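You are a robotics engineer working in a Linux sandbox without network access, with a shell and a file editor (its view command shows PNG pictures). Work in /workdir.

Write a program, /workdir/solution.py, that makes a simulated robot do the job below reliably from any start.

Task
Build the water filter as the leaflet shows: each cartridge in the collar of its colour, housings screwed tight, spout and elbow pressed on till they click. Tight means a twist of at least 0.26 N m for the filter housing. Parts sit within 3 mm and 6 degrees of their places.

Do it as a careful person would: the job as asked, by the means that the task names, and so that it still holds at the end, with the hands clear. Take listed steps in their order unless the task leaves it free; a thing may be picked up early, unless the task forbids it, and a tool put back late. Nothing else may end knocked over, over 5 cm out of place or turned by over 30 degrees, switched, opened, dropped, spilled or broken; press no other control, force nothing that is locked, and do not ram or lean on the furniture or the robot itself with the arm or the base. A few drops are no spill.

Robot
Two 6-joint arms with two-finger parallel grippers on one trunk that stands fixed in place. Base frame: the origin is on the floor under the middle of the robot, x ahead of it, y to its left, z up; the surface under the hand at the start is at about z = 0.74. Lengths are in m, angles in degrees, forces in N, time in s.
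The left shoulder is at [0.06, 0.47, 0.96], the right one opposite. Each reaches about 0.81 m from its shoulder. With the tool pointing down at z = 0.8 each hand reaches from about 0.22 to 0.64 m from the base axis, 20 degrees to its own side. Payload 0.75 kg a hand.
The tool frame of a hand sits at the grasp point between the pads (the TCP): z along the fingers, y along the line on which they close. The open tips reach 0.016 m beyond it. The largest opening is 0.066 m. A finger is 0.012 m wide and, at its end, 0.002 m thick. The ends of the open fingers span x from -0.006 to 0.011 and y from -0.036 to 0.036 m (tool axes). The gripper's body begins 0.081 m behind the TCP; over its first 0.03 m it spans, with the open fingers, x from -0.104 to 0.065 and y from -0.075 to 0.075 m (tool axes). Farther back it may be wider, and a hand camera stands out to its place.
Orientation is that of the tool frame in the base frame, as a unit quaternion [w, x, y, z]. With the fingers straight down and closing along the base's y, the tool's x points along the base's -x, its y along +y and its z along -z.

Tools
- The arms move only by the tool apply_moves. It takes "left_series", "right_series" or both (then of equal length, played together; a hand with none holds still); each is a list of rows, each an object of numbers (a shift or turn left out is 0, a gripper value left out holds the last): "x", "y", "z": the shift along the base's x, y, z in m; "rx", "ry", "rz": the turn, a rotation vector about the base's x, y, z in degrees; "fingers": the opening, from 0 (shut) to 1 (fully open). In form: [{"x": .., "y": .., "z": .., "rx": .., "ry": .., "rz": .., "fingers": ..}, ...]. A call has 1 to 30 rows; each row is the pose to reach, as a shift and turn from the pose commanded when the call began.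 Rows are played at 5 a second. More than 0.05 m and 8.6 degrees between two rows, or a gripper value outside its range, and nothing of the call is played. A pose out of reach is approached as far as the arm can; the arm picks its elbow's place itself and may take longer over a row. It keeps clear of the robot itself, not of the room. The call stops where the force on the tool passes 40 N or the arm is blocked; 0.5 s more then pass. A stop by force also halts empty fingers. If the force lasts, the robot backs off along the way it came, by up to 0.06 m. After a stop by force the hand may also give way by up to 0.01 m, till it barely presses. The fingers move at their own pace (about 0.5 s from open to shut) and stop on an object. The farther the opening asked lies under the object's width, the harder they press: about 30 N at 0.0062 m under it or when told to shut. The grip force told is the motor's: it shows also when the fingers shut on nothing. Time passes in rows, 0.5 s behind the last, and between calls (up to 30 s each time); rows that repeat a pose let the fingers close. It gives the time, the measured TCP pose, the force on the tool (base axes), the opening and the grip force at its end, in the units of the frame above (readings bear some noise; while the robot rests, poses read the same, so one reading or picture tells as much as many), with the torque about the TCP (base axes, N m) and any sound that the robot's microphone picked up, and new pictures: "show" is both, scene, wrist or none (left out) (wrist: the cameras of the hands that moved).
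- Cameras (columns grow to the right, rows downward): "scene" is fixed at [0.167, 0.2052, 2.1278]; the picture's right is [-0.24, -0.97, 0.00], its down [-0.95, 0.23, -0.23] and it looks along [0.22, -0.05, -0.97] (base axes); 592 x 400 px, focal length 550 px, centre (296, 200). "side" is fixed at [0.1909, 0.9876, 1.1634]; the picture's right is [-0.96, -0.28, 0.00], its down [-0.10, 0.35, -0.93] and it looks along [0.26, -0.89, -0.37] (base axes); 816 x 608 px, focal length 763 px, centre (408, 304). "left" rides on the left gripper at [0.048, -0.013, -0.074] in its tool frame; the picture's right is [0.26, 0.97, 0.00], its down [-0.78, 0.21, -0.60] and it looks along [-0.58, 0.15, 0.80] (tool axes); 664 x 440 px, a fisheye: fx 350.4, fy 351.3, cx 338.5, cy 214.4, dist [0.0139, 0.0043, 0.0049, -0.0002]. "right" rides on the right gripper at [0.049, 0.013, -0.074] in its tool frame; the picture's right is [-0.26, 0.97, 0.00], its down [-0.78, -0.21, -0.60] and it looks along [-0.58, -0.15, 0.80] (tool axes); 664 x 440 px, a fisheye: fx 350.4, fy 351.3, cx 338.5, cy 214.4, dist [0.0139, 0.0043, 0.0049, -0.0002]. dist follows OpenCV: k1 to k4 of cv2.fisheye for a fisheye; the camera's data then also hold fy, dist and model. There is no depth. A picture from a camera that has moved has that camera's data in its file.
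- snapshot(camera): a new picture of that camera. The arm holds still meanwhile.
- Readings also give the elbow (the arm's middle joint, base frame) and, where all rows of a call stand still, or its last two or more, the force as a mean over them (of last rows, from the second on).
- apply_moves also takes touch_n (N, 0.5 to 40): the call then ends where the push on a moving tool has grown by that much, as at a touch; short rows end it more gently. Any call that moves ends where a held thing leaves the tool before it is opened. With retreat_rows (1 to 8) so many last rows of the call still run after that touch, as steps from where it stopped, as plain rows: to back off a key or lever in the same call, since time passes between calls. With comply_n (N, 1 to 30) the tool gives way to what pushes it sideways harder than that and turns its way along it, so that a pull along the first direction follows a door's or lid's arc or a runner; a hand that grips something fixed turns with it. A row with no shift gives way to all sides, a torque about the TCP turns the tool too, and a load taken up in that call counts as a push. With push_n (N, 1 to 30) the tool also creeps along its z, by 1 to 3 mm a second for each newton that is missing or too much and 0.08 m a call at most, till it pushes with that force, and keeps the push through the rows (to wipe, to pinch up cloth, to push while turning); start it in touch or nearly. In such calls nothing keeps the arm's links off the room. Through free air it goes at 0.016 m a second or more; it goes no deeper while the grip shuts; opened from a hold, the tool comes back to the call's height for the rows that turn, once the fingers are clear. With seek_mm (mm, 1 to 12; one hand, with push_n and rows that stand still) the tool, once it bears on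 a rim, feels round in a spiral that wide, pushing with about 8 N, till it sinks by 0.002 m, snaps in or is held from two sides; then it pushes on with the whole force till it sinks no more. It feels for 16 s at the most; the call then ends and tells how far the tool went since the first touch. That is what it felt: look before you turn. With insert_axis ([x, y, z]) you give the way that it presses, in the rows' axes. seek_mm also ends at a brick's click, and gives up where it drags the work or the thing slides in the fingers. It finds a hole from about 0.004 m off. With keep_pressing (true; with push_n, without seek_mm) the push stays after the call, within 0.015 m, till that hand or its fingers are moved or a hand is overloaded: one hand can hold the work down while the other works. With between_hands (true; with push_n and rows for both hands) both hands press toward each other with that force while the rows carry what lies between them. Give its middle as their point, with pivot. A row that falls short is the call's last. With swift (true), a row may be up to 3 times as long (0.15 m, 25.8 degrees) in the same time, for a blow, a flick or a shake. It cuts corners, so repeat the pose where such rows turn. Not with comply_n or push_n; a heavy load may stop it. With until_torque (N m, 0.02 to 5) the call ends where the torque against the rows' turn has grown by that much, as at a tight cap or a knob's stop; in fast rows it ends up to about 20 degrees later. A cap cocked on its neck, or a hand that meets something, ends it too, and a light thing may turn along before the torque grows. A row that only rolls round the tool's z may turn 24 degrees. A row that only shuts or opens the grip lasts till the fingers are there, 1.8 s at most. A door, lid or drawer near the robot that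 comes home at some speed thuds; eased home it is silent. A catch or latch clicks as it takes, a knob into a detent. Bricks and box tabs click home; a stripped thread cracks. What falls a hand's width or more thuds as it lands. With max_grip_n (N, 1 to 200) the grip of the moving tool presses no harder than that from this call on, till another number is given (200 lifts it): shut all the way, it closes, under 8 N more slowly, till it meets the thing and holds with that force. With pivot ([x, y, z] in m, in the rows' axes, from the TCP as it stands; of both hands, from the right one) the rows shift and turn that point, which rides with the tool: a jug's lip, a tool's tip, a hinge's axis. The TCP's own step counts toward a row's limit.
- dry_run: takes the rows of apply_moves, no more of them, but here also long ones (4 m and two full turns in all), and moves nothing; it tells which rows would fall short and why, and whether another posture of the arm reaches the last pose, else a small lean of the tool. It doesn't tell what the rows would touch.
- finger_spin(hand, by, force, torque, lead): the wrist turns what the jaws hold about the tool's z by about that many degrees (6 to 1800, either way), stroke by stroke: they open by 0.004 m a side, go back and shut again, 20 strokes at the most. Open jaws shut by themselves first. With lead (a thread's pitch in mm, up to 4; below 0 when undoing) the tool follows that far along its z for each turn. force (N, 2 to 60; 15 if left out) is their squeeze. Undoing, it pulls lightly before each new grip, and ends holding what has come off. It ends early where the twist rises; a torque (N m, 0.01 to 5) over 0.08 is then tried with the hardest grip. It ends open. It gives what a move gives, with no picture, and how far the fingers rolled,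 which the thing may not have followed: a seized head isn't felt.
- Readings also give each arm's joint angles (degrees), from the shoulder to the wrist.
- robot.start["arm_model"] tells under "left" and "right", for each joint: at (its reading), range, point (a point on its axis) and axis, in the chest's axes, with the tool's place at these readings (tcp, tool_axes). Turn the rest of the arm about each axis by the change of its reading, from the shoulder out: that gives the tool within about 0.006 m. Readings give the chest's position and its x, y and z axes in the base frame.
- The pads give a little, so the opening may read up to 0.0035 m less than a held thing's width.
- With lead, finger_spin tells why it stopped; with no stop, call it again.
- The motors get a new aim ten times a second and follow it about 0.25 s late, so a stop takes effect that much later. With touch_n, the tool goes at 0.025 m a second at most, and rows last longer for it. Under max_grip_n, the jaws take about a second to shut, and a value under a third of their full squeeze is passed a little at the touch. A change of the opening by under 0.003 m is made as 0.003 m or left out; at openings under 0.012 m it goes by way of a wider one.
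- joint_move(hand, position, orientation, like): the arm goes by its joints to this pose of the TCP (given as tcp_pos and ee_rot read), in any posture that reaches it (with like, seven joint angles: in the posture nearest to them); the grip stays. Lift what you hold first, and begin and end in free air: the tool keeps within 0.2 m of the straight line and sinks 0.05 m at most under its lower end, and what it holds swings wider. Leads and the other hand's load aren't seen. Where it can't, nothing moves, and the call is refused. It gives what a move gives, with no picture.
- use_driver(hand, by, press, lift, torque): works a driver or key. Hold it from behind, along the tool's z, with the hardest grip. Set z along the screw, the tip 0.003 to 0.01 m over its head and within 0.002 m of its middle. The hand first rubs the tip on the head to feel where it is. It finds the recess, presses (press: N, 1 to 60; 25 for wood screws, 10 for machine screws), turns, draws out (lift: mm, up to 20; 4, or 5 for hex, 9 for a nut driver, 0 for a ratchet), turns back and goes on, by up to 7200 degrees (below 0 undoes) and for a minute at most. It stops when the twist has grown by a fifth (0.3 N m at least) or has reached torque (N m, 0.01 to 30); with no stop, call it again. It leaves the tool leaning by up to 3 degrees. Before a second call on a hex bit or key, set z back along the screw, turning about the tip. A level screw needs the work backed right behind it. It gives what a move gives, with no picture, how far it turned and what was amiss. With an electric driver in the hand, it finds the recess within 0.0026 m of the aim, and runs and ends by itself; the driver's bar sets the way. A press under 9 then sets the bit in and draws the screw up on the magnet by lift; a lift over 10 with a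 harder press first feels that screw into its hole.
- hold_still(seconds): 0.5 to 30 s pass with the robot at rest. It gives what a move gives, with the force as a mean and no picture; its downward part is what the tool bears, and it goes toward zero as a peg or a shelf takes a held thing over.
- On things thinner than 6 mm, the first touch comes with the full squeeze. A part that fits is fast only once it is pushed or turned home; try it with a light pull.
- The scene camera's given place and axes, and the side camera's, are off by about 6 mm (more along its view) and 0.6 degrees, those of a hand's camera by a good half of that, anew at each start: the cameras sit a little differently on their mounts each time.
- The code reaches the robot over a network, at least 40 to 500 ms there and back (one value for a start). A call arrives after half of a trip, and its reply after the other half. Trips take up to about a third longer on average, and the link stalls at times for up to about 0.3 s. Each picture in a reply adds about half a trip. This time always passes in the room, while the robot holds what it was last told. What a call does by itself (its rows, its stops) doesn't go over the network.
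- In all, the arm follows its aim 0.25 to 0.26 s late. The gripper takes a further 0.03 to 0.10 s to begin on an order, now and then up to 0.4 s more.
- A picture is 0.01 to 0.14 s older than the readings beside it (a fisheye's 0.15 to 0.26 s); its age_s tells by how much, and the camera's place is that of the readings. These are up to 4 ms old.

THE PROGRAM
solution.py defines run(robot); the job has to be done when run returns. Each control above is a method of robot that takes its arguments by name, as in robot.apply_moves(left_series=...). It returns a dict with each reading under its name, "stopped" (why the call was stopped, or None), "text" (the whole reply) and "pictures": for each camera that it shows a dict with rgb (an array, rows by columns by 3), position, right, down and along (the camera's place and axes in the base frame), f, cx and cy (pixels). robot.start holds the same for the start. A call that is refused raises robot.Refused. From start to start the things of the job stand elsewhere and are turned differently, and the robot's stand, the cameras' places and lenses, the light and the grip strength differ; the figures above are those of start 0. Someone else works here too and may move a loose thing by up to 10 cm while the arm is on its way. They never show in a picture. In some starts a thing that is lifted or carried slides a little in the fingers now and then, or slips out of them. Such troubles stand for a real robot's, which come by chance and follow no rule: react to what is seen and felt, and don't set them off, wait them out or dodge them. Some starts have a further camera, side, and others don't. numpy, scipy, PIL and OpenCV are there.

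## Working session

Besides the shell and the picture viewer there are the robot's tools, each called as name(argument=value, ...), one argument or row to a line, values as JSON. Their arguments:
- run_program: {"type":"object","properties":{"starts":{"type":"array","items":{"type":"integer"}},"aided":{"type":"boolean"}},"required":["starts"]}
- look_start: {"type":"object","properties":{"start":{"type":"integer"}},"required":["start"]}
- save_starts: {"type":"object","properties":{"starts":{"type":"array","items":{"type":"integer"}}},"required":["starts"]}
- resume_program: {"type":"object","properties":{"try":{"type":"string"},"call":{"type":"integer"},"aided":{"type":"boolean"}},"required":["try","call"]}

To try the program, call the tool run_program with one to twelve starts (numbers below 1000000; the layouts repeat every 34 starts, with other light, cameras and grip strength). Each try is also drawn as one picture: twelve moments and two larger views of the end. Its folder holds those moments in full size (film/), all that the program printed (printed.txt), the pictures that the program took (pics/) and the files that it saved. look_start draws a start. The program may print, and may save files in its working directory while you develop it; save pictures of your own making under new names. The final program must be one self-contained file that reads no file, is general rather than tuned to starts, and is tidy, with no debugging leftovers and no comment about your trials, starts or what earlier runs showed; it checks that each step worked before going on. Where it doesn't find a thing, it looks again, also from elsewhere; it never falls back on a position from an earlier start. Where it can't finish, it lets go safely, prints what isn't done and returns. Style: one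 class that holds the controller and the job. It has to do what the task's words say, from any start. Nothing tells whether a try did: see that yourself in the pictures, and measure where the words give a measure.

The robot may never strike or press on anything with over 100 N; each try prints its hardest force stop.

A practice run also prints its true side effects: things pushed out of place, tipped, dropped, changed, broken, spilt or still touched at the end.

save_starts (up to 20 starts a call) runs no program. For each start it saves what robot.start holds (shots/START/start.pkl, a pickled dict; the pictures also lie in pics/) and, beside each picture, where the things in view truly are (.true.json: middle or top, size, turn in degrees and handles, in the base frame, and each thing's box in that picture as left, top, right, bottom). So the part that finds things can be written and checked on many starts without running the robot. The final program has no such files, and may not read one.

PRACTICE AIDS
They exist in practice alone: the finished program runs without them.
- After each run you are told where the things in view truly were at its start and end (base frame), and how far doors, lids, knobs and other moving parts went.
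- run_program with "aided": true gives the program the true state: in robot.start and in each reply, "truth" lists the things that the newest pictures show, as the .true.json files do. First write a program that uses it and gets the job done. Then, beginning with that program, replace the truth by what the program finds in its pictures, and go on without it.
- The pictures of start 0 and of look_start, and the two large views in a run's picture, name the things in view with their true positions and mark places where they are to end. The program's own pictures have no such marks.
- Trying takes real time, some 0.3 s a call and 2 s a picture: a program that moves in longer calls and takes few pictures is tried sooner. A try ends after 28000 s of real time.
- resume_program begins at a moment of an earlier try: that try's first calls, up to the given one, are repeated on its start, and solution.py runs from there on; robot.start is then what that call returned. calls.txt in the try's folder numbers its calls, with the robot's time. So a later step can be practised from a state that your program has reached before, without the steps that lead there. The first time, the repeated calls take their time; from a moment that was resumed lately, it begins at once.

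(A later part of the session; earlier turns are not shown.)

```bash
cd /workdir && head -c 29000 src/e_ctrl.py
```

```text
# ---------------------------------------------------------------- controller and job

class FilterBuilder:
    """Drives the two arms and builds the water filter with them."""

    def __init__(self, robot):
        self.robot = robot
        self.arms = [SimpleNamespace(hand=hand, errors=np.zeros(15), table_colour=None,
                                     sights=[], tips=[], load=None, hold=None) for hand in SIDES]
        self.clicked = False
        self.note(robot.start)
        for arm in self.arms:
            arm.mount = inv(arm.pose) @ camera_pose(robot.start["pictures"][arm.hand])
            arm.aim = arm.read - droop(arm.read)
        self.active = self.arms[0]
        self.steps = leaflet()
        self.parts = sum(self.steps, [])
        self.base = self.scene = self.scene_pose = self.danger = self.bounds = None
        self.views, self.failed = [], []

    # ------------------------------------------------------------ moving

    def note(self, reply):
        for arm in self.arms:
            axes = Rotation.from_quat(np.roll(reply[arm.hand + "_ee_rot"], -1)).as_matrix()
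            self.note_pose(arm, frame(reply[arm.hand + "_tcp_pos"], axes))
            arm.opening, arm.squeeze = reply[arm.hand + "_grip_width"], reply[arm.hand + "_grip_force"]
            arm.push, arm.twist = reply[arm.hand + "_contact_force"][2], reply[arm.hand + "_moment"][2]
        for sound in re.findall("snap|click|pop", str(reply.get("heard"))):
            self.clicked = sound != "pop"
        return reply

    def note_pose(self, arm, pose):
        arm.read = backward(arm, moved(pose, arm.errors[6:9]))
        arm.pose = forward(arm, arm.read + arm.errors[:6])

    def send(self, arm, rows, **options):
        """Play some rows; tells whether all were played."""
        reply = self.note(self.robot.apply_moves(**{arm.hand + "_series": rows}, **options))
        if reply["stopped"] or "out of reach" in reply["text"] and "x" in rows[0]:
            arm.aim = arm.read - droop(arm.read) / 2
            return False
        return True

    def drive(self, arm, aims, opening=None, **options):
        """Command these joint angles in turn; tells whether all was played."""
        commands = [forward(arm, arm.aim)]
        for last, aim in zip([arm.aim] + aims, aims):
            for step in np.linspace(last, aim, int(abs(aim - last).max() / (10 * DEG)) + 2)[1:]:
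                commands += line(commands[-1], forward(arm, step), 0.049, 8.5 * DEG)
        fingers = {} if opening is None else {"fingers": min(opening / WIDEST, 1.0)}
        for first in range(0, len(commands) - 1, 30):
            origin, *batch = commands[first:first + 31]
            ways = [gap(origin, pose) / [1, 1, 1, DEG, DEG, DEG] for pose in batch]
            if not self.send(arm, [dict(zip(ROW_KEYS, way.tolist()), **fingers) for way in ways], **options):
                return False
        arm.aim = aims[-1]
        return True

    def play(self, arm, poses, opening=None, push=None, **options):
        """Take the true tool through these poses, allowing for the errors, droop and friction of the joints.

        A push is given, in newtons downward, wherever the tool may be held back.
        """
        joints, aims = arm.read, []
        lead = np.clip(arm.aim + droop(joints) - joints, -friction(joints), friction(joints))
        for wanted in np.array(follow(arm, joints, poses)) - arm.errors[:6]:
            turning = abs(wanted - joints) > 0.08 * DEG
            lead = np.where(turning, friction(wanted) * np.sign(wanted - joints), lead)
            joints = np.where(turning, wanted, joints)
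            aims.append(wanted + lead - droop(wanted) - (push or 0) * give(arm, wanted))
        played = self.drive(arm, aims + aims[-1:], opening, **options)
        if played and push is None:
            arm.aim = arm.aim + 0.5 * (arm.read - wanted)
        return played

    def go(self, arm, goal, onward, within):
        """Creep up to a pose with every joint turning the way that leads on in this direction.

        What counts is the foot of the held part, if there is one: it has to come within so many millimetres.
        If the hand touches down early, it ends just above that height.
        """
        joints, foot = backward(arm, goal), inv(arm.hold) if arm.load else frame(PAD)
        senses = np.where(backward(arm, moved(goal, 0.01 * onward)) - joints < -1e-3, -DEG, DEG)
        limits = UNITS * [within, within, 1.2, 0.8, 0.8, 1.5]
        effects = np.array([gap(goal @ foot, forward(arm, joints + step) @ foot) / limits for step in np.diag(senses)])
        lowest, landed = goal[2, 3], False
        for count in range(14):
            if count % 4 and not landed:
                steps = nnls(np.vstack([effects.T, np.eye(6)]), np.append(miss, np.zeros(6)))[0]
                self.drive(arm, [arm.aim + senses * steps.clip(max=0.5)])
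            else:
                path = backward(arm, np.array(line(arm.pose, goal, 0.02) + [goal]))
                path -= np.linspace(1, 0.3, len(path))[:, None] * RUN_UP * senses
                if not self.play(arm, [forward(arm, step) for step in path]):
                    raise RuntimeError(f"the {arm.hand} hand was held up")
            miss = gap(arm.pose @ foot, goal @ foot) / limits
            landed = arm.push > 7.5 and miss[2] < -0.5
            if landed:
                goal = moved(goal, (0.8 * MM - miss[2] * limits[2]) * Z)
            elif norm(miss) < 1 + 0.05 * count or count > 10:
                break
        if goal[2, 3] > lowest + 0.008 and not arm.load:
            raise RuntimeError(f"the {arm.hand} hand has come down on something")

    def fly(self, arm, goal, opening=None):
        """Go up, across above everything on the table, and down to the goal."""
        points = np.vstack([finger_points(WIDEST), HAND_BODY])
        if arm.load:
            points = np.vstack([points, apply(inv(arm.hold), skin(arm.load.shape))])
        tops = [apply(pose, skin(shape))[:, 2].max() for shape, pose in self.things(arm.load)]
        floor = max(tops + [TABLE + 0.12]) + 0.025

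        def clear(pose):
            return raised(arm, pose, floor - (points @ pose[2, :3]).min())

        def climb(pose):
            steps = [raised(arm, pose, z) for z in np.arange(pose[2, 3], clear(pose)[2, 3], 0.035)]
            return follow(arm, backward(arm, pose), steps + [clear(pose)])

        rise, fall = climb(arm.pose), climb(goal)
        count = int(max(abs(fall[-1] - rise[-1]) / DEG / [3.5, 4, 6, 7, 7, 7])) + 2
        across = [clear(forward(arm, joints)) for joints in np.linspace(rise[-1], fall[-1], count)[1:-1]]
        rise, fall = ([forward(arm, joints) for joints in path] for path in (rise[1:], fall[::-1]))
        return self.play(arm, rise + across + fall, opening)

    def park(self, arm):
        yaw = SIDES[arm.hand] * 50 * DEG
        spot = frame(shoulder(arm) + 0.3 * level(yaw) + 0.12 * Z, pointing(yaw, 0))
        if not any(norm(gap(arm.pose, spot)[:3]) < 0.04 or self.fly(arm, spot) for _ in range(3)):
            raise RuntimeError(f"the {arm.hand} arm can't be parked")

    def travel(self, arm, goal, opening=None):
        """Bring a hand to a pose, with the other one out of its way."""
        self.active = arm
        self.park(self.arms[arm is self.arms[0]])
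        for _ in range(2):
            arrived = self.fly(arm, goal, opening)
            self.check_load(arm)
            if arrived:
                return
        raise RuntimeError(f"the {arm.hand} arm was stopped on its way")

    def set_fingers(self, arm, opening, squeeze=200):
        self.send(arm, [{"fingers": min(opening / WIDEST, 1.0)}], max_grip_n=squeeze)

    def check_load(self, arm):
        """Notice a part that has slipped out; it and all that it may have hit have to be looked at again."""
        part = arm.load
        if part and arm.opening < max(part.widths[0] - 0.004, 0.002):
            part.pose, part.lost, part.mounted, arm.load = arm.pose @ inv(arm.hold), True, False, None
            housed = [other.slot for other in self.parts if other.shape is HOUSING and other.done]
            for other in self.parts:
                exposed = not other.mounted or other.slot not in housed and not other.fitting
                high = min(part.middle[2] / 0.03, (apply(other.pose, other.middle)[2] - TABLE) / 0.04) > 1
                if exposed and high and norm(gap(part.pose, other.pose)[:2]) < 0.16:
                    other.lost, other.done = True, False
            raise RuntimeError(f"the {part.name} isn't in the fingers")

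    # ------------------------------------------------------------ looking

    def things(self, but=None):
        """Shape and pose of everything whose place is known."""
        known = [(part.shape, part.pose) for part in self.parts if not part.lost and part is not but]
        return known if self.base is None else known + [(BASE + SLAB, self.base)]

    def screens(self, views, point, but):
        """The things that may hide from these views what is near a point."""
        rays = np.vstack([np.linspace(view.pose[:3, 3], point, 20) for view in views])
        reach = 0.09 if but.shape is SPOUT else 0.06
        return [(shape, pose) for shape, pose in self.things(but) if distance(shape, pose, rays).min() < reach]

    def look(self, arm):
        """A view from a hand's camera, with the fingers left out."""
        picture = self.robot.snapshot(camera=arm.hand)["pictures"][arm.hand]
        self.note_pose(arm, camera_pose(picture) @ inv(arm.mount))
        view = make_view(picture, arm.pose @ camera_mount(arm), arm.table_colour)
        arm.table_colour = view.table_colour
        for side, piece in itertools.product((1, -1), FINGER_PIECES):
            cover(view, apply(arm.pose, (piece + Y * arm.opening / 2) * [1, side, 1]))
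        return view

    def viewpoint(self, arm, target, away, roll=0, aside=0, least_tilt=10):
        """A pose from which the hand's camera sees the target clear of the fingers."""
        yaw = heading(target - shoulder(arm)) + aside * DEG
        for extra, tilt in itertools.product((0, 0.05, 0.1, 0.2, 0.3), range(least_tilt, 70, 5)):
            axes = pointing(yaw, tilt * DEG) @ rot(roll * DEG * Z)
            eye = target - (away + extra) * axes @ unit(arm.mount[:3, 2] + 0.7 * Z)
            pose = frame(eye - axes @ arm.mount[:3, 3], axes)
            if reaches(arm, pose) and apply(pose, [PAD, *HAND_BODY])[:, 2].min() > TABLE + 0.17:
                return pose
        raise RuntimeError(f"the {arm.hand} camera can't be brought to bear")

    def inspect(self, target, away=0.27, *posture):
        """A close view of a place, from the nearer hand."""
        arm = min(self.arms, key=lambda arm: norm(target - shoulder(arm)) - 0.12 * (arm is self.active))
        self.travel(arm, self.viewpoint(arm, target, away, *posture), WIDEST)
        self.views.append(self.look(arm))
        return self.views[-1]

    def look_down(self, part):
        """A view from above, from which the way that a fitting points can be told."""
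        return self.inspect(apply(part.pose, part.middle).clip(max=TABLE + 0.1), 0.2 + part.middle[2] / 2, 150, 0, 15)

    def overview(self):
        """The overhead view with both arms parked, and with all known things left out."""
        if self.scene is None:
            for arm in self.arms:
                self.park(arm)
            self.scene = self.robot.snapshot(camera="scene")["pictures"]["scene"]
        pose = camera_pose(self.scene) if self.scene_pose is None else self.scene_pose
        return without(make_view(self.scene, pose), self.things())

    def find_base(self):
        """Find the base, and learn from it the errors of the arms and of the overhead camera."""
        overview = self.overview()
        for target in (None, BENCH + 0.15 * Y, BENCH - 0.25 * Y):
            view = overview if target is None else self.inspect(target, 0.4)
            (_, self.base), = search(view, BASE + SLAB, turns(120), BENCH, BENCH_REACH, margin=0.004, step=0.0025)
            if self.calibrate():
                rests = frame(axes=self.base[:3, :3]) @ spins(np.arange(-2, 2.1, 0.5) * DEG)
                (_, seen), = search(overview, BASE + SLAB, rests, self.base[:3, 3], 0.04, margin=0.004)
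                self.scene_pose = moved(overview.pose, gap(seen, self.base)[:3])
                return
        raise RuntimeError("the base can't be found")

    def calibrate(self):
        """Look at the base with each arm in several postures; tells whether both saw enough of it."""
        for arm in self.arms:
            arm.sights = []
        for arm in self.arms[::-1]:
            for roll, aside, tilt in ((-75, 25, 25), (-70, -30, 35), (0, 0, 5), (70, 30, 30), (75, -20, 15)):
                self.travel(arm, self.viewpoint(arm, self.base[:3, 3], 0.27, roll, aside, tilt))
                view = self.look(arm)
                rests = frame(axes=self.base[:3, :3]) @ spins(np.arange(-9, 10, 3) * DEG)
                (_, pose), = search(view, BASE, rests, self.base[:3, 3], 0.06)
                pose, support = fit([view], BASE, pose, [30, 30, 30, 10, 10, 10], spans=(12, 8, 4, 2.5))
                if support > 0.6:
                    arm.sights.append((arm.read, inv(pose) @ view.pose, view))
                    if len(arm.tips) < 3:
                        arm.tips.append(find_fingers(view.picture, arm.mount, arm.opening, arm.table_colour))
                    self.solve_errors()
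        self.views = [view for arm in self.arms for _, _, view in arm.sights]
        return all(len(arm.sights) >= 3 for arm in self.arms)

    def solve_errors(self):
        """Fit the errors of both arms and the place of the base to all sightings."""
        first = self.base

        def misfit(state):
            self.base, terms = moved(first, [*state[30:32] * 0.01, 0], state[32] * DEG * Z), [state]
            for arm, errors in zip(self.arms, state[:30].reshape(2, 15) * ERROR_SPREAD):
                arm.errors = errors
                arm.pose, mount = forward(arm, arm.read + errors[:6]), camera_mount(arm)
                for read, eye, view in arm.sights:
                    view.pose = forward(arm, read + errors[:6]) @ mount
                    terms.append(gap(view.pose, self.base @ eye) / UNITS / np.repeat([0.6, 0.15], 3))
                if arm.tips:
                    terms += [apply(mount, np.median(arm.tips, 0)) / (0.4 * MM)] * 4
            return np.concatenate(terms)

        start = np.concatenate([arm.errors / ERROR_SPREAD for arm in self.arms] + [np.zeros(3)])
        misfit(least_squares(misfit, start, loss="soft_l1", ftol=1e-5).x)

    def match(self, views, part, pose, spread):
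        """Fit a part to some views; the spread is that of its place, its height, its tilt and its yaw."""
        middle = apply(pose, part.middle)
        return fit(views, part.shape, pose, np.repeat(spread, [2, 1, 2, 1]), self.screens(views, middle, part),
                   frame(middle))

    def recognise(self, view, part, rests, centre, reach, strictness=1.0):
        """Search a view for a part near a place on the table, and note its pose if it is there."""
        least_score, least_support = strictness * np.array((0.4, 0.5) if part.shape is SPOUT else (0.15, 0.7))
        hiding = self.screens([view], centre, part) if part.shape is SPOUT else []
        for score, start in search(without(view, hiding), part.shape, rests, centre, reach, 2, part.margin):
            pose, support = self.match([view], part, start, (3, 1.5, 0.5, 5))
            if support < least_support and part.middle[2] < 0.01:
                pose, support = max((pose, support), self.match([view], part, start, (4, 6, 12, 0)),
                                    key=lambda entry: entry[1] + 0.15 * (entry[0] is pose))
            points = apply(pose, skin(part.shape))
            overlap = max((distance(*thing, points) < 0.002).mean() for thing in self.things(part))
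            if score > least_score and support > least_support and overlap < 0.6:
                part.pose, part.lost = pose, False
                return True
        return False

    def confirm(self, view, part):
        """Correct the pose of a loose part from a close view."""
        part.lost, spot = True, below(part, part.pose)
        if part.shape is SPOUT:
            part.pose, support = self.match([view], part, part.pose, (3, 1.2, 1.2, 2))
            part.lost = support < 0.55
        else:
            self.recognise(view, part, [moved(part.pose, -spot)], spot, 0.012, 0.65)
        if part.lost:
            raise RuntimeError(f"the {part.name} isn't where it was")

    def leads(self, part):
        """Views in which to look for a part, each with a place and how far round it to look."""
        if part.pose is not None:
            yield self.views[-1], below(part, part.pose), 0.11
        found = search(self.overview(), part.shape, part.rests, BENCH, BENCH_REACH, 3, part.margin + MM, 0.0025)
        for _, pose in found:
            points, spot = apply(pose, skin(part.shape)), below(part, pose)
            near = sorted(self.views, key=lambda view: norm(view.pose[:3, 3] - spot))
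            near = [view for view in near if norm(view.pose[:3, 3] - spot) < 0.38
                    and sample(view.open, project(view, points)).mean() > 0.95]
            for view in near[:2] or [self.inspect(spot)]:
                yield view, spot, 0.02
        for _, pose in found:
            yield self.inspect(below(part, pose), 0.3, 60), below(part, pose), 0.04
        for spot in grid(BENCH, (0.1, 0.4), 0.19).reshape(-1, 3):
            yield self.inspect(spot, 0.32), spot, 0.11

    def find(self, part):
        """Look for a part where it was last, where the overhead view suggests, and then all over the bench."""
        if part.pose is not None:
            part.rests, self.scene, self.views = part.any_rests, None, []
            middle = apply(part.pose, part.middle).clip(max=TABLE + 0.1)
            if self.in_place(self.look_down(part) if part.fitting else self.inspect(middle), part):
                return
        leads = ((*lead, strictness) for strictness in (1, 0.8) for lead in self.leads(part))
        for view, centre, reach, strictness in leads:
            if self.recognise(view, part, part.rests, centre, reach, strictness):
                centre = below(part, part.pose)
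                if part.shape is SPOUT:
                    views = [view] + [self.inspect(centre, 0.25, side * 85, side * 10, 15) for side in (1, -1)]
                    part.pose, support = self.match(views, part, part.pose, (5, 4, 7, 3))
                    part.lost = support < 0.5
                if part.shape is ELBOW:
                    part.lost = not self.recognise(self.look_down(part), part, part.rests, centre, 0.02)
                if not part.lost:
                    return
        raise RuntimeError(f"a {part.name} can't be found")

    def survey(self):
        """Find all parts, and map the room taken by other things: what no camera sees bare table through."""
        for step in (0, 2, 3, 1, 4):
            for part in self.steps[step][::-1]:
                self.find(part)
        places = [part.pose[:2, 3] for part in self.parts if part.shape is not SPOUT]
        self.bounds = np.min(places, 0) - 0.025, np.max(places, 0) + 0.025
        view = self.overview()
        taken = sample(view.open * (1 - likeness(view, "table")), project(view, ROOM)) > 0.5
        for view in self.views:
            taken &= sample(view.open * likeness(view, "table"), project(view, ROOM)) < 0.99
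        chance = taken * (ROOM[..., 0] > self.bounds[0][0] + 0.01) * np.exp((TABLE - ROOM[..., 2]) / 0.07)
        self.danger = np.pad(0.6 * maximum_filter(chance, 3) + 0.4 * maximum_filter(chance, 5), 1)

    def check_base(self, view):
        """Bring the base's pose, and that of all on it, into line with a view."""
        housed = [other.slot for other in self.parts if other.shape is HOUSING and other.mounted]
        built = BASE + [piece for other in self.parts
                        if other.done and not other.fitting and (other.shape is HOUSING or other.slot not in housed)
                        for piece in placed(other.shape, frame([other.slot, 0, other.seat]))]
        screens = [(other.shape, other.pose) for other in self.parts
                   if not other.done and distance(SLAB, self.base, other.pose[:3, 3]) < 0.15]
        pose = frame([*self.base[:2, 3], TABLE], rot(heading(self.base[:3, 0]) * Z))
        pose, support = fit([view], built, pose, [1.5, 1.5, 1, 0.2, 0.2, 0.4], screens)
        if support < 0.5 and sample(view.open, project(view, apply(pose, skin(BASE)))).mean() > 0.3:
            (score, pose), = search(view, BASE, turns(90), np.append(self.base[:2, 3], TABLE), 0.11)
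            pose, support = fit([view], built, pose, [4, 4, 1, 0.2, 0.2, 3], screens)
            support *= score > 0.3 and support > 0.65
        if support >= 0.5:
            self.note_base(pose)

    def note_base(self, pose):
        for part in self.parts:
            if part.mounted:
                part.pose = pose @ inv(self.base) @ part.pose
        self.base = pose

    def check_housing(self, view, part):
        """The base may slide as a housing is turned on it; see from the housing how far it has got."""
        spot = below(part, part.pose)
        (_, pose), = search(view, HOUSING, [moved(part.pose, -spot)], spot, 0.012)
        pose, support = self.match([view], part, pose, (2, 1, 0.2, 0))
        if support > 0.6:
            self.note_base(moved(self.base, gap(self.base @ frame(part.slot * X), pose)[:3] * [1, 1, 0]))
            part.pose = pose

    def check_hold(self, arm):
        """See how a part lies in the fingers, in which it may have slid down, and where the base is."""
        view, part = self.look(arm), arm.load
        spread = [1.2, 0.4, 1, 0.7, 5, 0.7] if part.shape is SPOUT else [2, 1, 2] + [part.slack] * 3
        best = 0.4
        for slid in (0, 0.005, 0.01)[:1 if part.fitting else 3]:
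            pose, support = fit([view], part.shape, moved(arm.pose @ inv(arm.hold), -slid * Z), spread,
                                about=arm.pose @ frame(PAD), spans=(16, 8, 4, 2.5))
            if support > best:
                part.pose, best = pose, support + 0.15
            if best > 0.85:
                break
        if best > 0.4:
            arm.hold = inv(part.pose) @ arm.pose
        part.pose = arm.pose @ inv(arm.hold)
        self.check_base(view)

    def on_seat(self, part):
        """A part's pose in the frame of its seat."""
        return inv(self.base @ frame([part.slot, 0, part.seat])) @ part.pose

    def in_place(self, view, part):
        """Tell from a view whether a part stands in its place, though it may not be down yet."""
        self.check_base(view)
        seat = self.base @ frame([part.slot, 0, part.seat])
        start = seat @ spins([heading(self.on_seat(part)[:3, 0])])[0]
        starts = [start, moved(start, 0.005 * Z)][:1 + (part.release > part.seat + 0.002)]
        spread = np.repeat((0.8, 1, 2, 10) if part.fitting else (2, 2, part.slack, 0), [2, 1, 2, 1])
        if part.shape is SPOUT:
            starts = start @ spins(DEG * np.array([0, 30, -30, 60, -60, 90, -90, 120, 150]))
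        elif part.shape is ELBOW:
            starts = [search(view, ELBOW, turns(120), seat[:3, 3], MM / 2, step=MM)[0][1]]
        elif part.middle[2] > 0.03:
            starts += [moved(starts[-1], 0.003 * way, 6 * DEG * np.cross(Z, way)) for way in TURNS[::3, :3, 0]]
        about = frame(apply(seat, part.middle * (not part.fitting)))
        screens = self.screens([view], apply(seat, part.middle), part)
        best, part.lost = 0.45 if part.shape is SEAL or part.shape is ELBOW else 0.62, True
        for number, start in enumerate(starts if norm(self.on_seat(part)[:2, 3]) < 0.03 else ()):
            pose, support = fit([view], part.shape, start, spread, screens, about)
            if support > best + 0.2 * (start[2, 2] < 0.998):
                part.pose, part.lost, best = pose, False, support
            if best > 0.8 and number:
                break
        *aside, up = self.on_seat(part)[:3, 3] - min(part.release - part.seat, 0.005) * Z
        play = 0.009 if part.shape is SEAL else 0.006 if part.shape is SPOUT else 0.004
        part.mounted = not part.lost and norm(aside) < play and up < play
        return part.mounted

    def check_mounted(self, arm, part):
        """See that a part is in its place; in doubt, from a distance at which the whole base is in view."""
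        if not part.fitting and self.in_place(self.look(arm), part):
            return
        if not part.fitting:
            self.check_base(self.inspect(self.base[:3, 3]))
        if not self.in_place(self.look_down(part), part):
            raise RuntimeError(f"the {part.name} isn't in its place")

    # ------------------------------------------------------------ planning

    def crowding(self, points, things, least, plenty):
        """For each set of points, how badly it comes near anything; infinite if nearer than the least room."""
        cells = np.round((points - ROOM[0, 0, 0]) / 0.01).astype(int)[..., [2, 0, 1]] + 1
        cells = np.clip(cells, 0, np.subtract(self.danger.shape, 1))
        cost = 8 * self.danger[tuple(np.moveaxis(cells, -1, 0))].max(-1)
        for shape, pose in things:
            corners = apply(pose, skin(shape))
            near = ((points > corners.min(0) - plenty) & (points < corners.max(0) + plenty)).all(-1)
            room = np.full(near.shape, plenty)
            room[near] = distance(shape, pose, points[near])
            cost += np.where(room.min(-1) < least, np.inf, 3 * ramp(room.min(-1), plenty, least) ** 2)
        return cost

    def costs(self, part, poses, grips, rise=0.02, later=False):
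        """How awkward it is to hold a part in these poses, by arm, hold and pose; infinite where it can't be.

        "later" asks how it will be once the housings stand on the base.
        """
        things = self.things(part) + [(HOUSING, self.base @ frame([x, 0, 0.032])) for x in COLLARS.values() if later]
        tools = (poses @ grips[:, None]).reshape(-1, 4, 4)
        fingers = finger_points(part.opening)
        tips, headroom = ((tools[:, 2, :3] @ points.T).min(1) + tools[:, 2, 3] - TABLE for points in (fingers, HAND_BODY))
        table = np.full((2, len(tools)), np.inf)
        for arm, row in zip(self.arms, table):
            able = (headroom > 0.008) & (tips > -0.0035)
            for stops in (tools, tools @ BACKED, frame(rise * Z) @ tools):
                able[able] = able.any() and reaches(arm, stops[able])
            if able.any():
                joints = backward(arm, tools[able])
                body = apply_each(tools[able], np.vstack([HAND_BODY, apply(BACKED, HAND_BODY[::2])]))
                body = np.hstack([body, forearm_points(arm, tools[able])])
                front = np.where(body[..., 2] < TRUNK_TOP, body[..., 0], 1).min(1) - TRUNK_FRONT
                row[able] = (np.where(front < 0, np.inf, ramp(front, 0.02, 0))
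                             + sum(norm((tools[able] - pose).reshape(-1, 16)) < 0.15 for pose in self.failed)
                             + self.crowding(apply_each(tools[able], fingers), things, 0.001, 0.009)
                             + ramp(tips[able], 0, -0.003)
                             + self.crowding(body, things, 0.005, 0.025) + ramp(headroom[able], 0.02, 0.008)
                             + 3 * (1 + tools[able, 2, 2]) + joints ** 2 @ [0, 0, 0, 0.2, 0, 0.04])
        return table.reshape(2, len(grips), len(poses))

    def pick_costs(self, part, later=False):
        return self.costs(part, part.pose @ part.turns, part.holds, later=later)

    def goals(self, part):
        """The poses in the base's frame in which a part may be let go."""
        return frame([part.slot, 0, part.release]) @ (spins(STUB_YAWS) if part.fitting else TURNS)

    def goal_costs(self, part, grips):
        costs = self.costs(part, self.base @ self.goals(part), grips, part.entry - part.release + 0.015)
        if part.fitting:        # best held by its socket, and set on the right way round at once
            costs += 0.5 * abs(STUB_YAWS) + (STUB_YAWS != 0) + 400 * (apply_each(grips, PAD[None])[..., 2] - 0.02)
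        if part.shape is SPOUT:     # and with the camera above, where it sees socket and stub in one line
            costs += 4 * (grips[:, 2, :1] < 0)
        return costs

    def free_spot(self, part, grips, here, there):
        """The best pose to lay a part down in: its cost, the pose, and the cost of each arm and hold for it.

        "here" and "there" give, by arm and hold, the cost of taking it now and of mounting it afterwards.
        """
        toppled = part.lying[::3] if part.pose[2, 2] < 0.5 else []
        rests = np.array(part.lying[::6] if part.shape is SP
```

```bash
cd /workdir && tail -c +29001 src/e_ctrl.py
```

```text
OUT else [*TURNS[::2], *toppled])
        best = np.inf, None, None
        for spot in grid(BENCH, BENCH_REACH, 0.04).reshape(-1, 3):
            points = apply_each(frame(spot) @ rests, skin(part.shape))
            inside = ((points[..., :2] > self.bounds[0]) & (points[..., :2] < self.bounds[1])).all((1, 2))
            if not inside.any() or distance(part.shape, part.pose, spot) < 0.04:
                continue
            crowding = np.where(inside, self.crowding(points, self.things(part), 0.01, 0.04), np.inf)
            if crowding.min() + here.min() + there.min() >= best[0]:
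                continue
            poses, crowding = frame(spot) @ rests[crowding < np.inf], crowding[crowding < np.inf]
            laid = self.costs(part, poses, part.holds, later=part.shape is not SEAL)
            first = here[..., None] + (laid if grips is part.holds else self.costs(part, poses, grips))
            second = (there[..., None] + laid).min((0, 1)).clip(max=50)
            if not part.fitting:        # standing, a round part can be gripped from any side
                second[poses[:, 2, 2] > 0.5] = second[poses[:, 2, 2] > 0.5].min(initial=50)
            total = crowding + first.min((0, 1)) + second
            if total.min() < best[0]:
                best = total.min(), poses[total.argmin()], first[..., total.argmin()]
        return best

    def choose(self, parts):
        """Share the places out among equal parts in the easiest way; gives the part to begin with."""
        if len(parts) == 1 or parts[0].fitting:
            return parts[0]
        picks = np.array([self.pick_costs(part).min(2) for part in parts])
        goals = np.array([self.goal_costs(part, part.holds).min(2) for part in parts])
        table = picks[:, None] + goals + [[0.7 * (arm is not self.active)] for arm in self.arms]
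        table = np.minimum(table.min((2, 3)), picks.min((1, 2))[:, None].clip(max=50) + goals.min((1, 2)) + RELAY)
        rows = columns = np.arange(len(parts))
        if parts[0].name == parts[1].name:
            rows, columns = linear_sum_assignment(table.clip(max=99))
            for part, slot in zip(parts, [parts[column].slot for column in columns]):
                part.slot = slot
        return parts[table[rows, columns].argmin()]

    def best_stroke(self, part, angle):
        """The arm and hold that turn a mounted part farthest toward an angle, and how far that is."""
        angles = np.linspace(0, angle, int(abs(angle) / (15 * DEG)) + 2)
        poses, grips = part.pose @ spins(angles), turning_holds(part)
        costs = self.costs(part, poses, grips)
        pads = abs(apply_each(grips, PAD[None]))
        if part.fitting and self.clicked:   # once home it swivels stiffly, and a thin riser would slip
            costs += 30 * (pads[..., 1] < 0.02) * (pads[..., 2] > 0.03)
        elif abs(angle) < LAST_SWIVEL:      # it is pressed on by a hold on its axis, the lower the better
            costs += pads @ [1000, 1000, 25]
        for arm, table in zip(self.arms, costs):
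            joints = backward(arm, (poses @ grips[:, None]).reshape(-1, 4, 4)).reshape(*table.shape, 6)
            table[:, 1:][abs(np.diff(joints, axis=1)).max(2) > 40 * DEG] = np.inf
        costs = np.maximum.accumulate(costs, 2)[..., 1:] + 1.2 * np.ceil(angle / angles[1:])
        if costs.min() == np.inf:
            raise RuntimeError(f"no hand can turn the {part.name}")
        side, grip, last = np.unravel_index(costs.argmin(), costs.shape)
        return self.arms[side], grips[grip], (last + 1) / (len(angles) - 1)

    # ------------------------------------------------------------ handling

    def take(self, arm, part, hold):
        """Look at a part from close by and grip it."""
        planned = part.pose @ hold
        self.failed.append(planned)
        self.travel(arm, planned @ BACKED, WIDEST if part.fitting else part.opening)
        view = self.look(arm)
        if not part.mounted:
            self.confirm(view, part)
        elif part.shape is HOUSING:
            self.check_housing(view, part)
        else:
            self.check_base(view)
        tool = part.pose @ hold
        ground = min(TABLE, apply(part.pose, skin(part.shape))[:, 2].min() - MM * (part.shape is SEAL))
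        tool = moved(tool, max(ground - apply(tool, finger_points(part.opening))[:, 2].min(), 0) * Z)
        if norm(gap(planned, tool) / UNITS) > 12:
            raise RuntimeError(f"the {part.name} has shifted")
        if part.fitting:
            self.set_fingers(arm, part.opening)
        self.go(arm, tool, tool[:3, 2], 1 if part.mounted else 1.6 if part.opening < 0.061 else 2.2)
        self.set_fingers(arm, 0, part.squeeze)
        held = inv(part.pose) @ arm.pose
        arm.load, arm.hold = part, held @ frame(apply(inv(held) @ hold, PAD)[1] * Y)
        if not part.widths[0] < arm.opening < part.widths[1] or arm.squeeze < 5:
            self.let_go(arm)
            part.lost = True
            raise RuntimeError(f"the fingers didn't close on the {part.name}")
        self.failed.pop()

    def let_go(self, arm, watch=False):
        """Open the fingers and back away; if told to watch, first shake off a part that clings to one of them."""
        part, pose, width = arm.load, arm.pose, arm.opening
        part.pose, arm.load = pose @ inv(arm.hold), None
        self.set_fingers(arm, WIDEST if watch else part.opening)
        room = (arm.opening - width) / 2
        for _ in range(4 * watch):
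            seen, support = fit([self.look(arm)], part.shape, part.pose, [2] * 6, spans=(16, 8, 4, 2.5))
            if support > 0.6 and abs(gap(pose, seen @ arm.hold)[:3] @ pose[:3, 1]) < room / 2:
                break
            self.play(arm, [pose @ frame(side * 0.6 * room * Y) for side in (1, 1, 1, 0, -1, -1, -1, 0)])
        self.play(arm, line(pose, pose @ BACKED, 0.015))

    def pick(self, part, picks, totals):
        side, grip = np.unravel_index(totals.argmin(), totals.shape)
        part.pose = part.pose @ part.turns[picks[side, grip].argmin()]
        self.take(self.arms[side], part, part.holds[grip])
        return self.arms[side]

    def lay_down(self, arm, pose):
        part = arm.load
        self.travel(arm, moved(pose, 0.02 * Z) @ arm.hold)
        self.check_hold(arm)
        self.play(arm, line(arm.pose, moved(pose, 0.008 * Z) @ arm.hold, 0.008))
        self.play(arm, line(arm.pose, moved(pose, -MM * Z) @ arm.hold, 0.003), push=0)
        self.let_go(arm, watch=not part.fitting and part.shape is not SEAL)
        part.pose, part.early_moves, part.lost = pose, 0, part.shape is SPOUT

    def fetch(self, part, aside=False):
        """Take a part up to mount it; or else, or if it is only to be put aside, lay it down in a better place."""
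        picks = self.pick_costs(part)
        here, there = picks.min(2), self.goal_costs(part, part.holds).min(2)
        direct = np.inf if aside else (here + there).min()
        if not direct < here.min() + there.min() + RELAY:
            cost, pose, totals = self.free_spot(part, part.holds, here, there.clip(max=50))
            if cost + RELAY < direct:
                return self.lay_down(self.pick(part, picks, totals), pose)
        if direct == np.inf:
            raise RuntimeError(f"no hand can get at the {part.name}")
        return self.pick(part, picks, here + there)

    def blocker(self, part):
        """The loose part that lies on this one, or without which this one could be gripped."""
        above = np.vstack([apply(part.pose, skin(part.shape)) + z * Z for z in (0.006, 0.012, 0.02, 0.03)])
        loose = [(distance(other.shape, other.pose, above).min(), other) for other in self.parts
                 if other is not part and not other.mounted]
        cost = min(self.pick_costs(part).min(), 99)
        for room, other in sorted(loose, key=lambda entry: entry[0])[:4]:
            other.lost = True
            blocks = room < 0.003 or cost > 8 and self.pick_costs(part).min() < cost - 4
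            other.lost = False
            if blocks and self.pick_costs(other).min() < np.inf:
                return other
        return None

    def in_the_way(self, part):
        """A part to be put aside before this one is mounted: one that blocks it, or that the filter will block."""
        for other in self.parts:
            if other.early_moves and not part.early_moves and not other.mounted and part.shape is not SEAL:
                first = self.blocker(other) or other
                if self.pick_costs(first).min() < np.inf:
                    other.early_moves -= 1
                    return first
        return self.blocker(part)

    def lower(self, arm, goal, step):
        """Lower the held part, feeling round for the way in if it is held up; tells whether it got down."""
        for push in () if arm.load.fitting else (0, 2):
            self.play(arm, line(arm.pose, goal, step), push=push)
            self.check_load(arm)
            if gap(goal, arm.pose)[2] < 0.003:
                return True
        self.drive(arm, [arm.aim] * 3, push_n=6, seek_mm=4, insert_axis=[0, 0, -1])
        self.check_load(arm)
        return gap(goal, arm.pose)[2] < 0.003

    def insert(self, arm):
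        """Lower the held part into its place and let go of it there, unless it has yet to be pressed on."""
        part, side = arm.load, arm is self.arms[1]
        goal, self.clicked = None, False

        def tool(height):
            return moved(self.base @ goal, (height - part.release) * Z) @ arm.hold

        if part.shape is HOUSING and norm(self.on_seat(part)[:3, 3]) < 0.02:    # it stands cocked in its collar
            goal = frame([part.slot, 0, part.release], rot(self.bearing(part) * Z))
            self.go(arm, tool(part.release + 0.002), -Z, 1)
            return self.let_go(arm)
        for _ in range(5):
            if goal is None or norm(gap(arm.pose, tool(part.entry))[:2]) > 0.02:
                costs = self.goal_costs(part, arm.hold[None])[int(side), 0]
                if costs.min() == np.inf:
                    break
                goal = self.goals(part)[costs.argmin()]
                self.travel(arm, tool(part.entry + 0.015))
            else:
                self.play(arm, line(arm.pose, moved(arm.pose, gap(arm.pose, tool(part.entry + 0.015))[2] * Z), 0.01))
            self.check_load(arm)
            self.check_hold(arm)
            if norm(gap(arm.pose, tool(part.entry))[:2]) > 0.02:
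                continue
            if part.shape is SEAL:
                self.go(arm, tool(part.release), -Z, 0.6)
                return self.let_go(arm)
            self.go(arm, tool(part.entry + 0.004), -Z, 0.8)
            if not self.lower(arm, tool(part.entry - 0.008), 0.003):
                continue
            if part.fitting:
                self.check_hold(arm)
                if part.pose[2, 2] > np.cos(7 * DEG):
                    return self.settle_hold(arm)
                goal = None
                continue
            if part.shape is HOUSING:
                self.go(arm, tool(part.release + 0.005), -Z, 1)
            if self.lower(arm, tool(part.release), 0.005):
                return self.let_go(arm, watch=part.release == part.seat)
        raise RuntimeError(f"the {part.name} didn't go in")

    def settle_hold(self, arm):
        """A fitting that has gone onto its stub is centred by it, and will be set upright in the fingers."""
        part = arm.load
        off = self.on_seat(part)
        pad = apply(arm.hold, PAD) + apply(inv(off), off[:3, 3] * [2, 2, 1])
        axes = (rot(swing(part.pose[:3, 2], Z) / 2) @ part.pose[:3, :3]).T @ arm.pose[:3, :3]
        arm.hold = frame(pad - axes @ PAD, axes)

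    def bed(self, part):
        """Stroke a seal that hangs on its collar's rim down into the collar with the fingertips."""
        for _ in range(4):
            off = self.on_seat(part)
            rim = apply(off, 0.025 * TURNS[:, :3, 1])
            if rim[:, 2].max() < 0.0045:
                return
            inward = 0.06 * rim[rim[:, 2].argmax()] * [-1, -1, 0]
            seat = self.base @ frame([part.slot, 0, part.seat + 0.004] + inward, rot(heading(off[:3, 0]) * Z))
            grips = (TURNS[:, None] @ part.holds).reshape(-1, 4, 4)
            grips = grips[grips[:, :3, 3] @ TURNS[rim[:, 2].argmax(), :3, 1] > 0.023]
            costs = self.costs(part, moved(seat, 0.012 * Z)[None], grips)
            side, grip, _ = np.unravel_index(costs.argmin(), costs.shape)
            arm, last = self.arms[side], seat @ grips[grip]
            over = moved(last, rim[:, 2].max() * Z)
            first = moved(over, self.base[:3, :3] @ (off[:3, 3] * [1, 1, 0] - inward))
            self.travel(arm, first @ BACKED, 0)
            self.go(arm, moved(first, 0.005 * Z), -Z, 1)
            self.play(arm, [first] + line(first, over, MM) + line(over, last, 0.002), push=0)
            self.play(arm, line(arm.pose, last @ BACKED, 0.015))
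            self.set_fingers(arm, WIDEST)
            self.check_mounted(arm, part)
        raise RuntimeError("the seal doesn't lie flat")

    def screw(self, part):
        """Turn a housing stroke by stroke until the twist shows that it is tight."""
        arm, hold, share = self.best_stroke(part, -STROKE)
        self.take(arm, part, hold)
        collar = frame(part.pose[:3, 3], rot(heading(part.pose[:3, 0]) * Z))
        turned, angle, twists = 0.0, 0.0, None

        def tools(start, end, step, lift=0.0):
            angles = np.linspace(start, end, int(abs(end - start) / step) + 2)[1:]
            return [collar @ frame((lift - min((turned + a) / (2 * np.pi), 2) * PITCH) * Z, rot(-a * Z)) @ hold
                    for a in angles]

        while not twists or (twists[-1] < 0.7 and min(([0] * 4 + twists)[-4:]) < 0.5):
            if turned > 1500 * DEG:
                self.let_go(arm)
                raise RuntimeError("the housing doesn't get tight")
            if angle > share * STROKE - 2 * DEG:
                self.set_fingers(arm, WIDEST)
                self.play(arm, tools(angle, angle, 1, 0.025) + tools(angle, 0, 8 * DEG, 0.025))
                turned, angle = turned + angle, 0.0
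                self.check_housing(self.look(arm), part)
                collar[:2, 3] = part.pose[:2, 3]
                self.go(arm, tools(0, 0, 1)[0], -Z, 1)
                self.set_fingers(arm, 0)
                self.check_load(arm)
            if twists is not None and (len(twists) < 6 or twists[-1] > 0.4):
                self.play(arm, tools(angle, angle + 2.5 * DEG, 1), push=4)
                angle, twists = angle + 2.5 * DEG, twists + [arm.twist]
            else:
                early = turned + angle < 670 * DEG
                end = min(share * STROKE, 680 * DEG - turned if early else np.inf)
                free = self.play(arm, tools(angle, end, (8 if early else 3) * DEG), push=4, until_torque=0.35)
                reached = -heading((inv(collar) @ arm.pose @ inv(hold))[:3, 0])
                angle, twists = (end, None) if free else (wrap(reached - STROKE / 2) + STROKE / 2, [])
        self.let_go(arm)
        self.check_mounted(arm, part)
        if self.on_seat(part)[2, 3] > 0.004:
            raise RuntimeError("the housing is tight but not down")
        self.check_base(self.inspect(self.base[:3, 3]))

    def bearing(self, part):
        """How far a fitting is turned from the way it should point, counted round the side clear of the housings."""
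        return wrap(heading(self.on_seat(part)[:3, 0]) - np.pi / 2) + np.pi / 2

    def swivel(self, arm, start, end):
        """Turn the held fitting on its stub; gives the tool's pose for pressing it on there."""
        angles = np.linspace(start, end, int(abs(end - start) / (7 * DEG)) + 2)
        poses = self.base @ frame([arm.load.slot, 0, arm.load.release]) @ spins(angles) @ arm.hold
        self.play(arm, list(frame(0.002 * Z) @ poses), push=0)
        self.check_load(arm)
        return poses[-1]

    def align(self, arm, pose):
        """Watch the held fitting and swivel it on until it points the right way, since it may roll in the fingers."""
        part = arm.load
        for _ in range(3):
            view, held = self.look(arm), arm.pose @ inv(arm.hold)
            seen, support = fit([view], part.shape, held, [1, 1, 1, 1, 1, 6], about=frame(apply(arm.pose, PAD)),
                                spans=(16, 8, 4, 2.5))
            if support < 0.45:
                break
            part.pose = held @ spins([gap(held, seen)[5]])[0]
            arm.hold = inv(part.pose) @ arm.pose
            if abs(self.bearing(part)) < 2 * DEG:
                break
            pose = self.swivel(arm, self.bearing(part), 0)
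        return pose

    def press(self, part):
        """Swivel a fitting on its stub until it is seen to point the right way, then press it on until it clicks."""
        arm = self.active
        for count in range(9):
            yaw, share = self.bearing(part), 0
            if self.clicked and abs(yaw) < (3.5 + 0.25 * count) * DEG:
                return
            if not arm.load:
                arm, hold, share = self.best_stroke(part, -yaw)
                self.take(arm, part, hold)
            pose = self.swivel(arm, yaw, yaw * (1 - share))
            if share == 1 and abs(yaw) < LAST_SWIVEL:
                pose = self.align(arm, pose)
                for force in range(4, 33, 4) if norm(apply(hold, PAD)[:2]) < MM else ():
                    if not self.clicked:
                        self.play(arm, [pose], push=force)
                self.play(arm, [arm.pose], push=3)
            self.let_go(arm)
            self.check_mounted(arm, part)
        raise RuntimeError(f"the {part.name} doesn't click home")

    # ------------------------------------------------------------ the job

    def advance(self, parts):
        """Make one move toward having these parts mounted."""
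        for part in self.parts:
            if part.lost:
                self.find(part)
        part = next((part for part in parts if part.mounted), None) or self.choose(parts)
        if not part.mounted:
            other = self.in_the_way(part)
            arm = self.fetch(other or part, aside=bool(other))
            if not arm:
                return
            self.insert(arm)
            if not part.fitting:
                self.check_mounted(arm, part)
        if part.shape is SEAL:
            self.bed(part)
        if part.shape is HOUSING:
            self.screw(part)
        if part.fitting:
            self.press(part)
        part.done = True

    def empty_hands(self):
        """Lay down on a free spot whatever is still held."""
        for arm in self.arms:
            part = arm.load
            if part and not part.mounted:
                here = np.array([[0 if other is arm else np.inf] for other in self.arms])
                there = self.goal_costs(part, part.holds).min(2).clip(max=50)
                _, pose, _ = self.free_spot(part, arm.hold[None], here, there)
                self.lay_down(arm, part.pose if pose is None else pose)
            elif part:
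                self.let_go(arm)

    def build(self):
        self.find_base()
        self.survey()
        self.assemble()

    def assemble(self):
        for part in sum(self.steps[1:], []):
            if self.pick_costs(part, later=True).min() > np.clip(self.pick_costs(part).min() + 3, 5, 50):
                part.early_moves = 3
        troubles = []
        for _ in range(70):
            waiting = [[part for part in step if not part.done] for step in self.steps]
            if not any(waiting):
                return
            try:
                self.empty_hands()
                self.advance(next(filter(None, waiting)))
            except (RuntimeError, self.robot.Refused) as trouble:
                troubles.append(str(trouble))
                if troubles.count(troubles[-1]) > 7:
                    raise
                print(f"Trying again: {trouble}.")
        raise RuntimeError("too many tries")

    def run(self):
        for stage in (self.build, self.empty_hands, lambda: [self.park(arm) for arm in self.arms]):
            try:
                stage()
            except (RuntimeError, self.robot.Refused) as trouble:
                print(f"Stopped: {trouble}.")
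        missing = [part.name for part in self.parts if not part.done]
        print("Not mounted: " + ", ".join(missing) if missing else "The water filter is built.")


def run(robot):
    FilterBuilder(robot).run()
```

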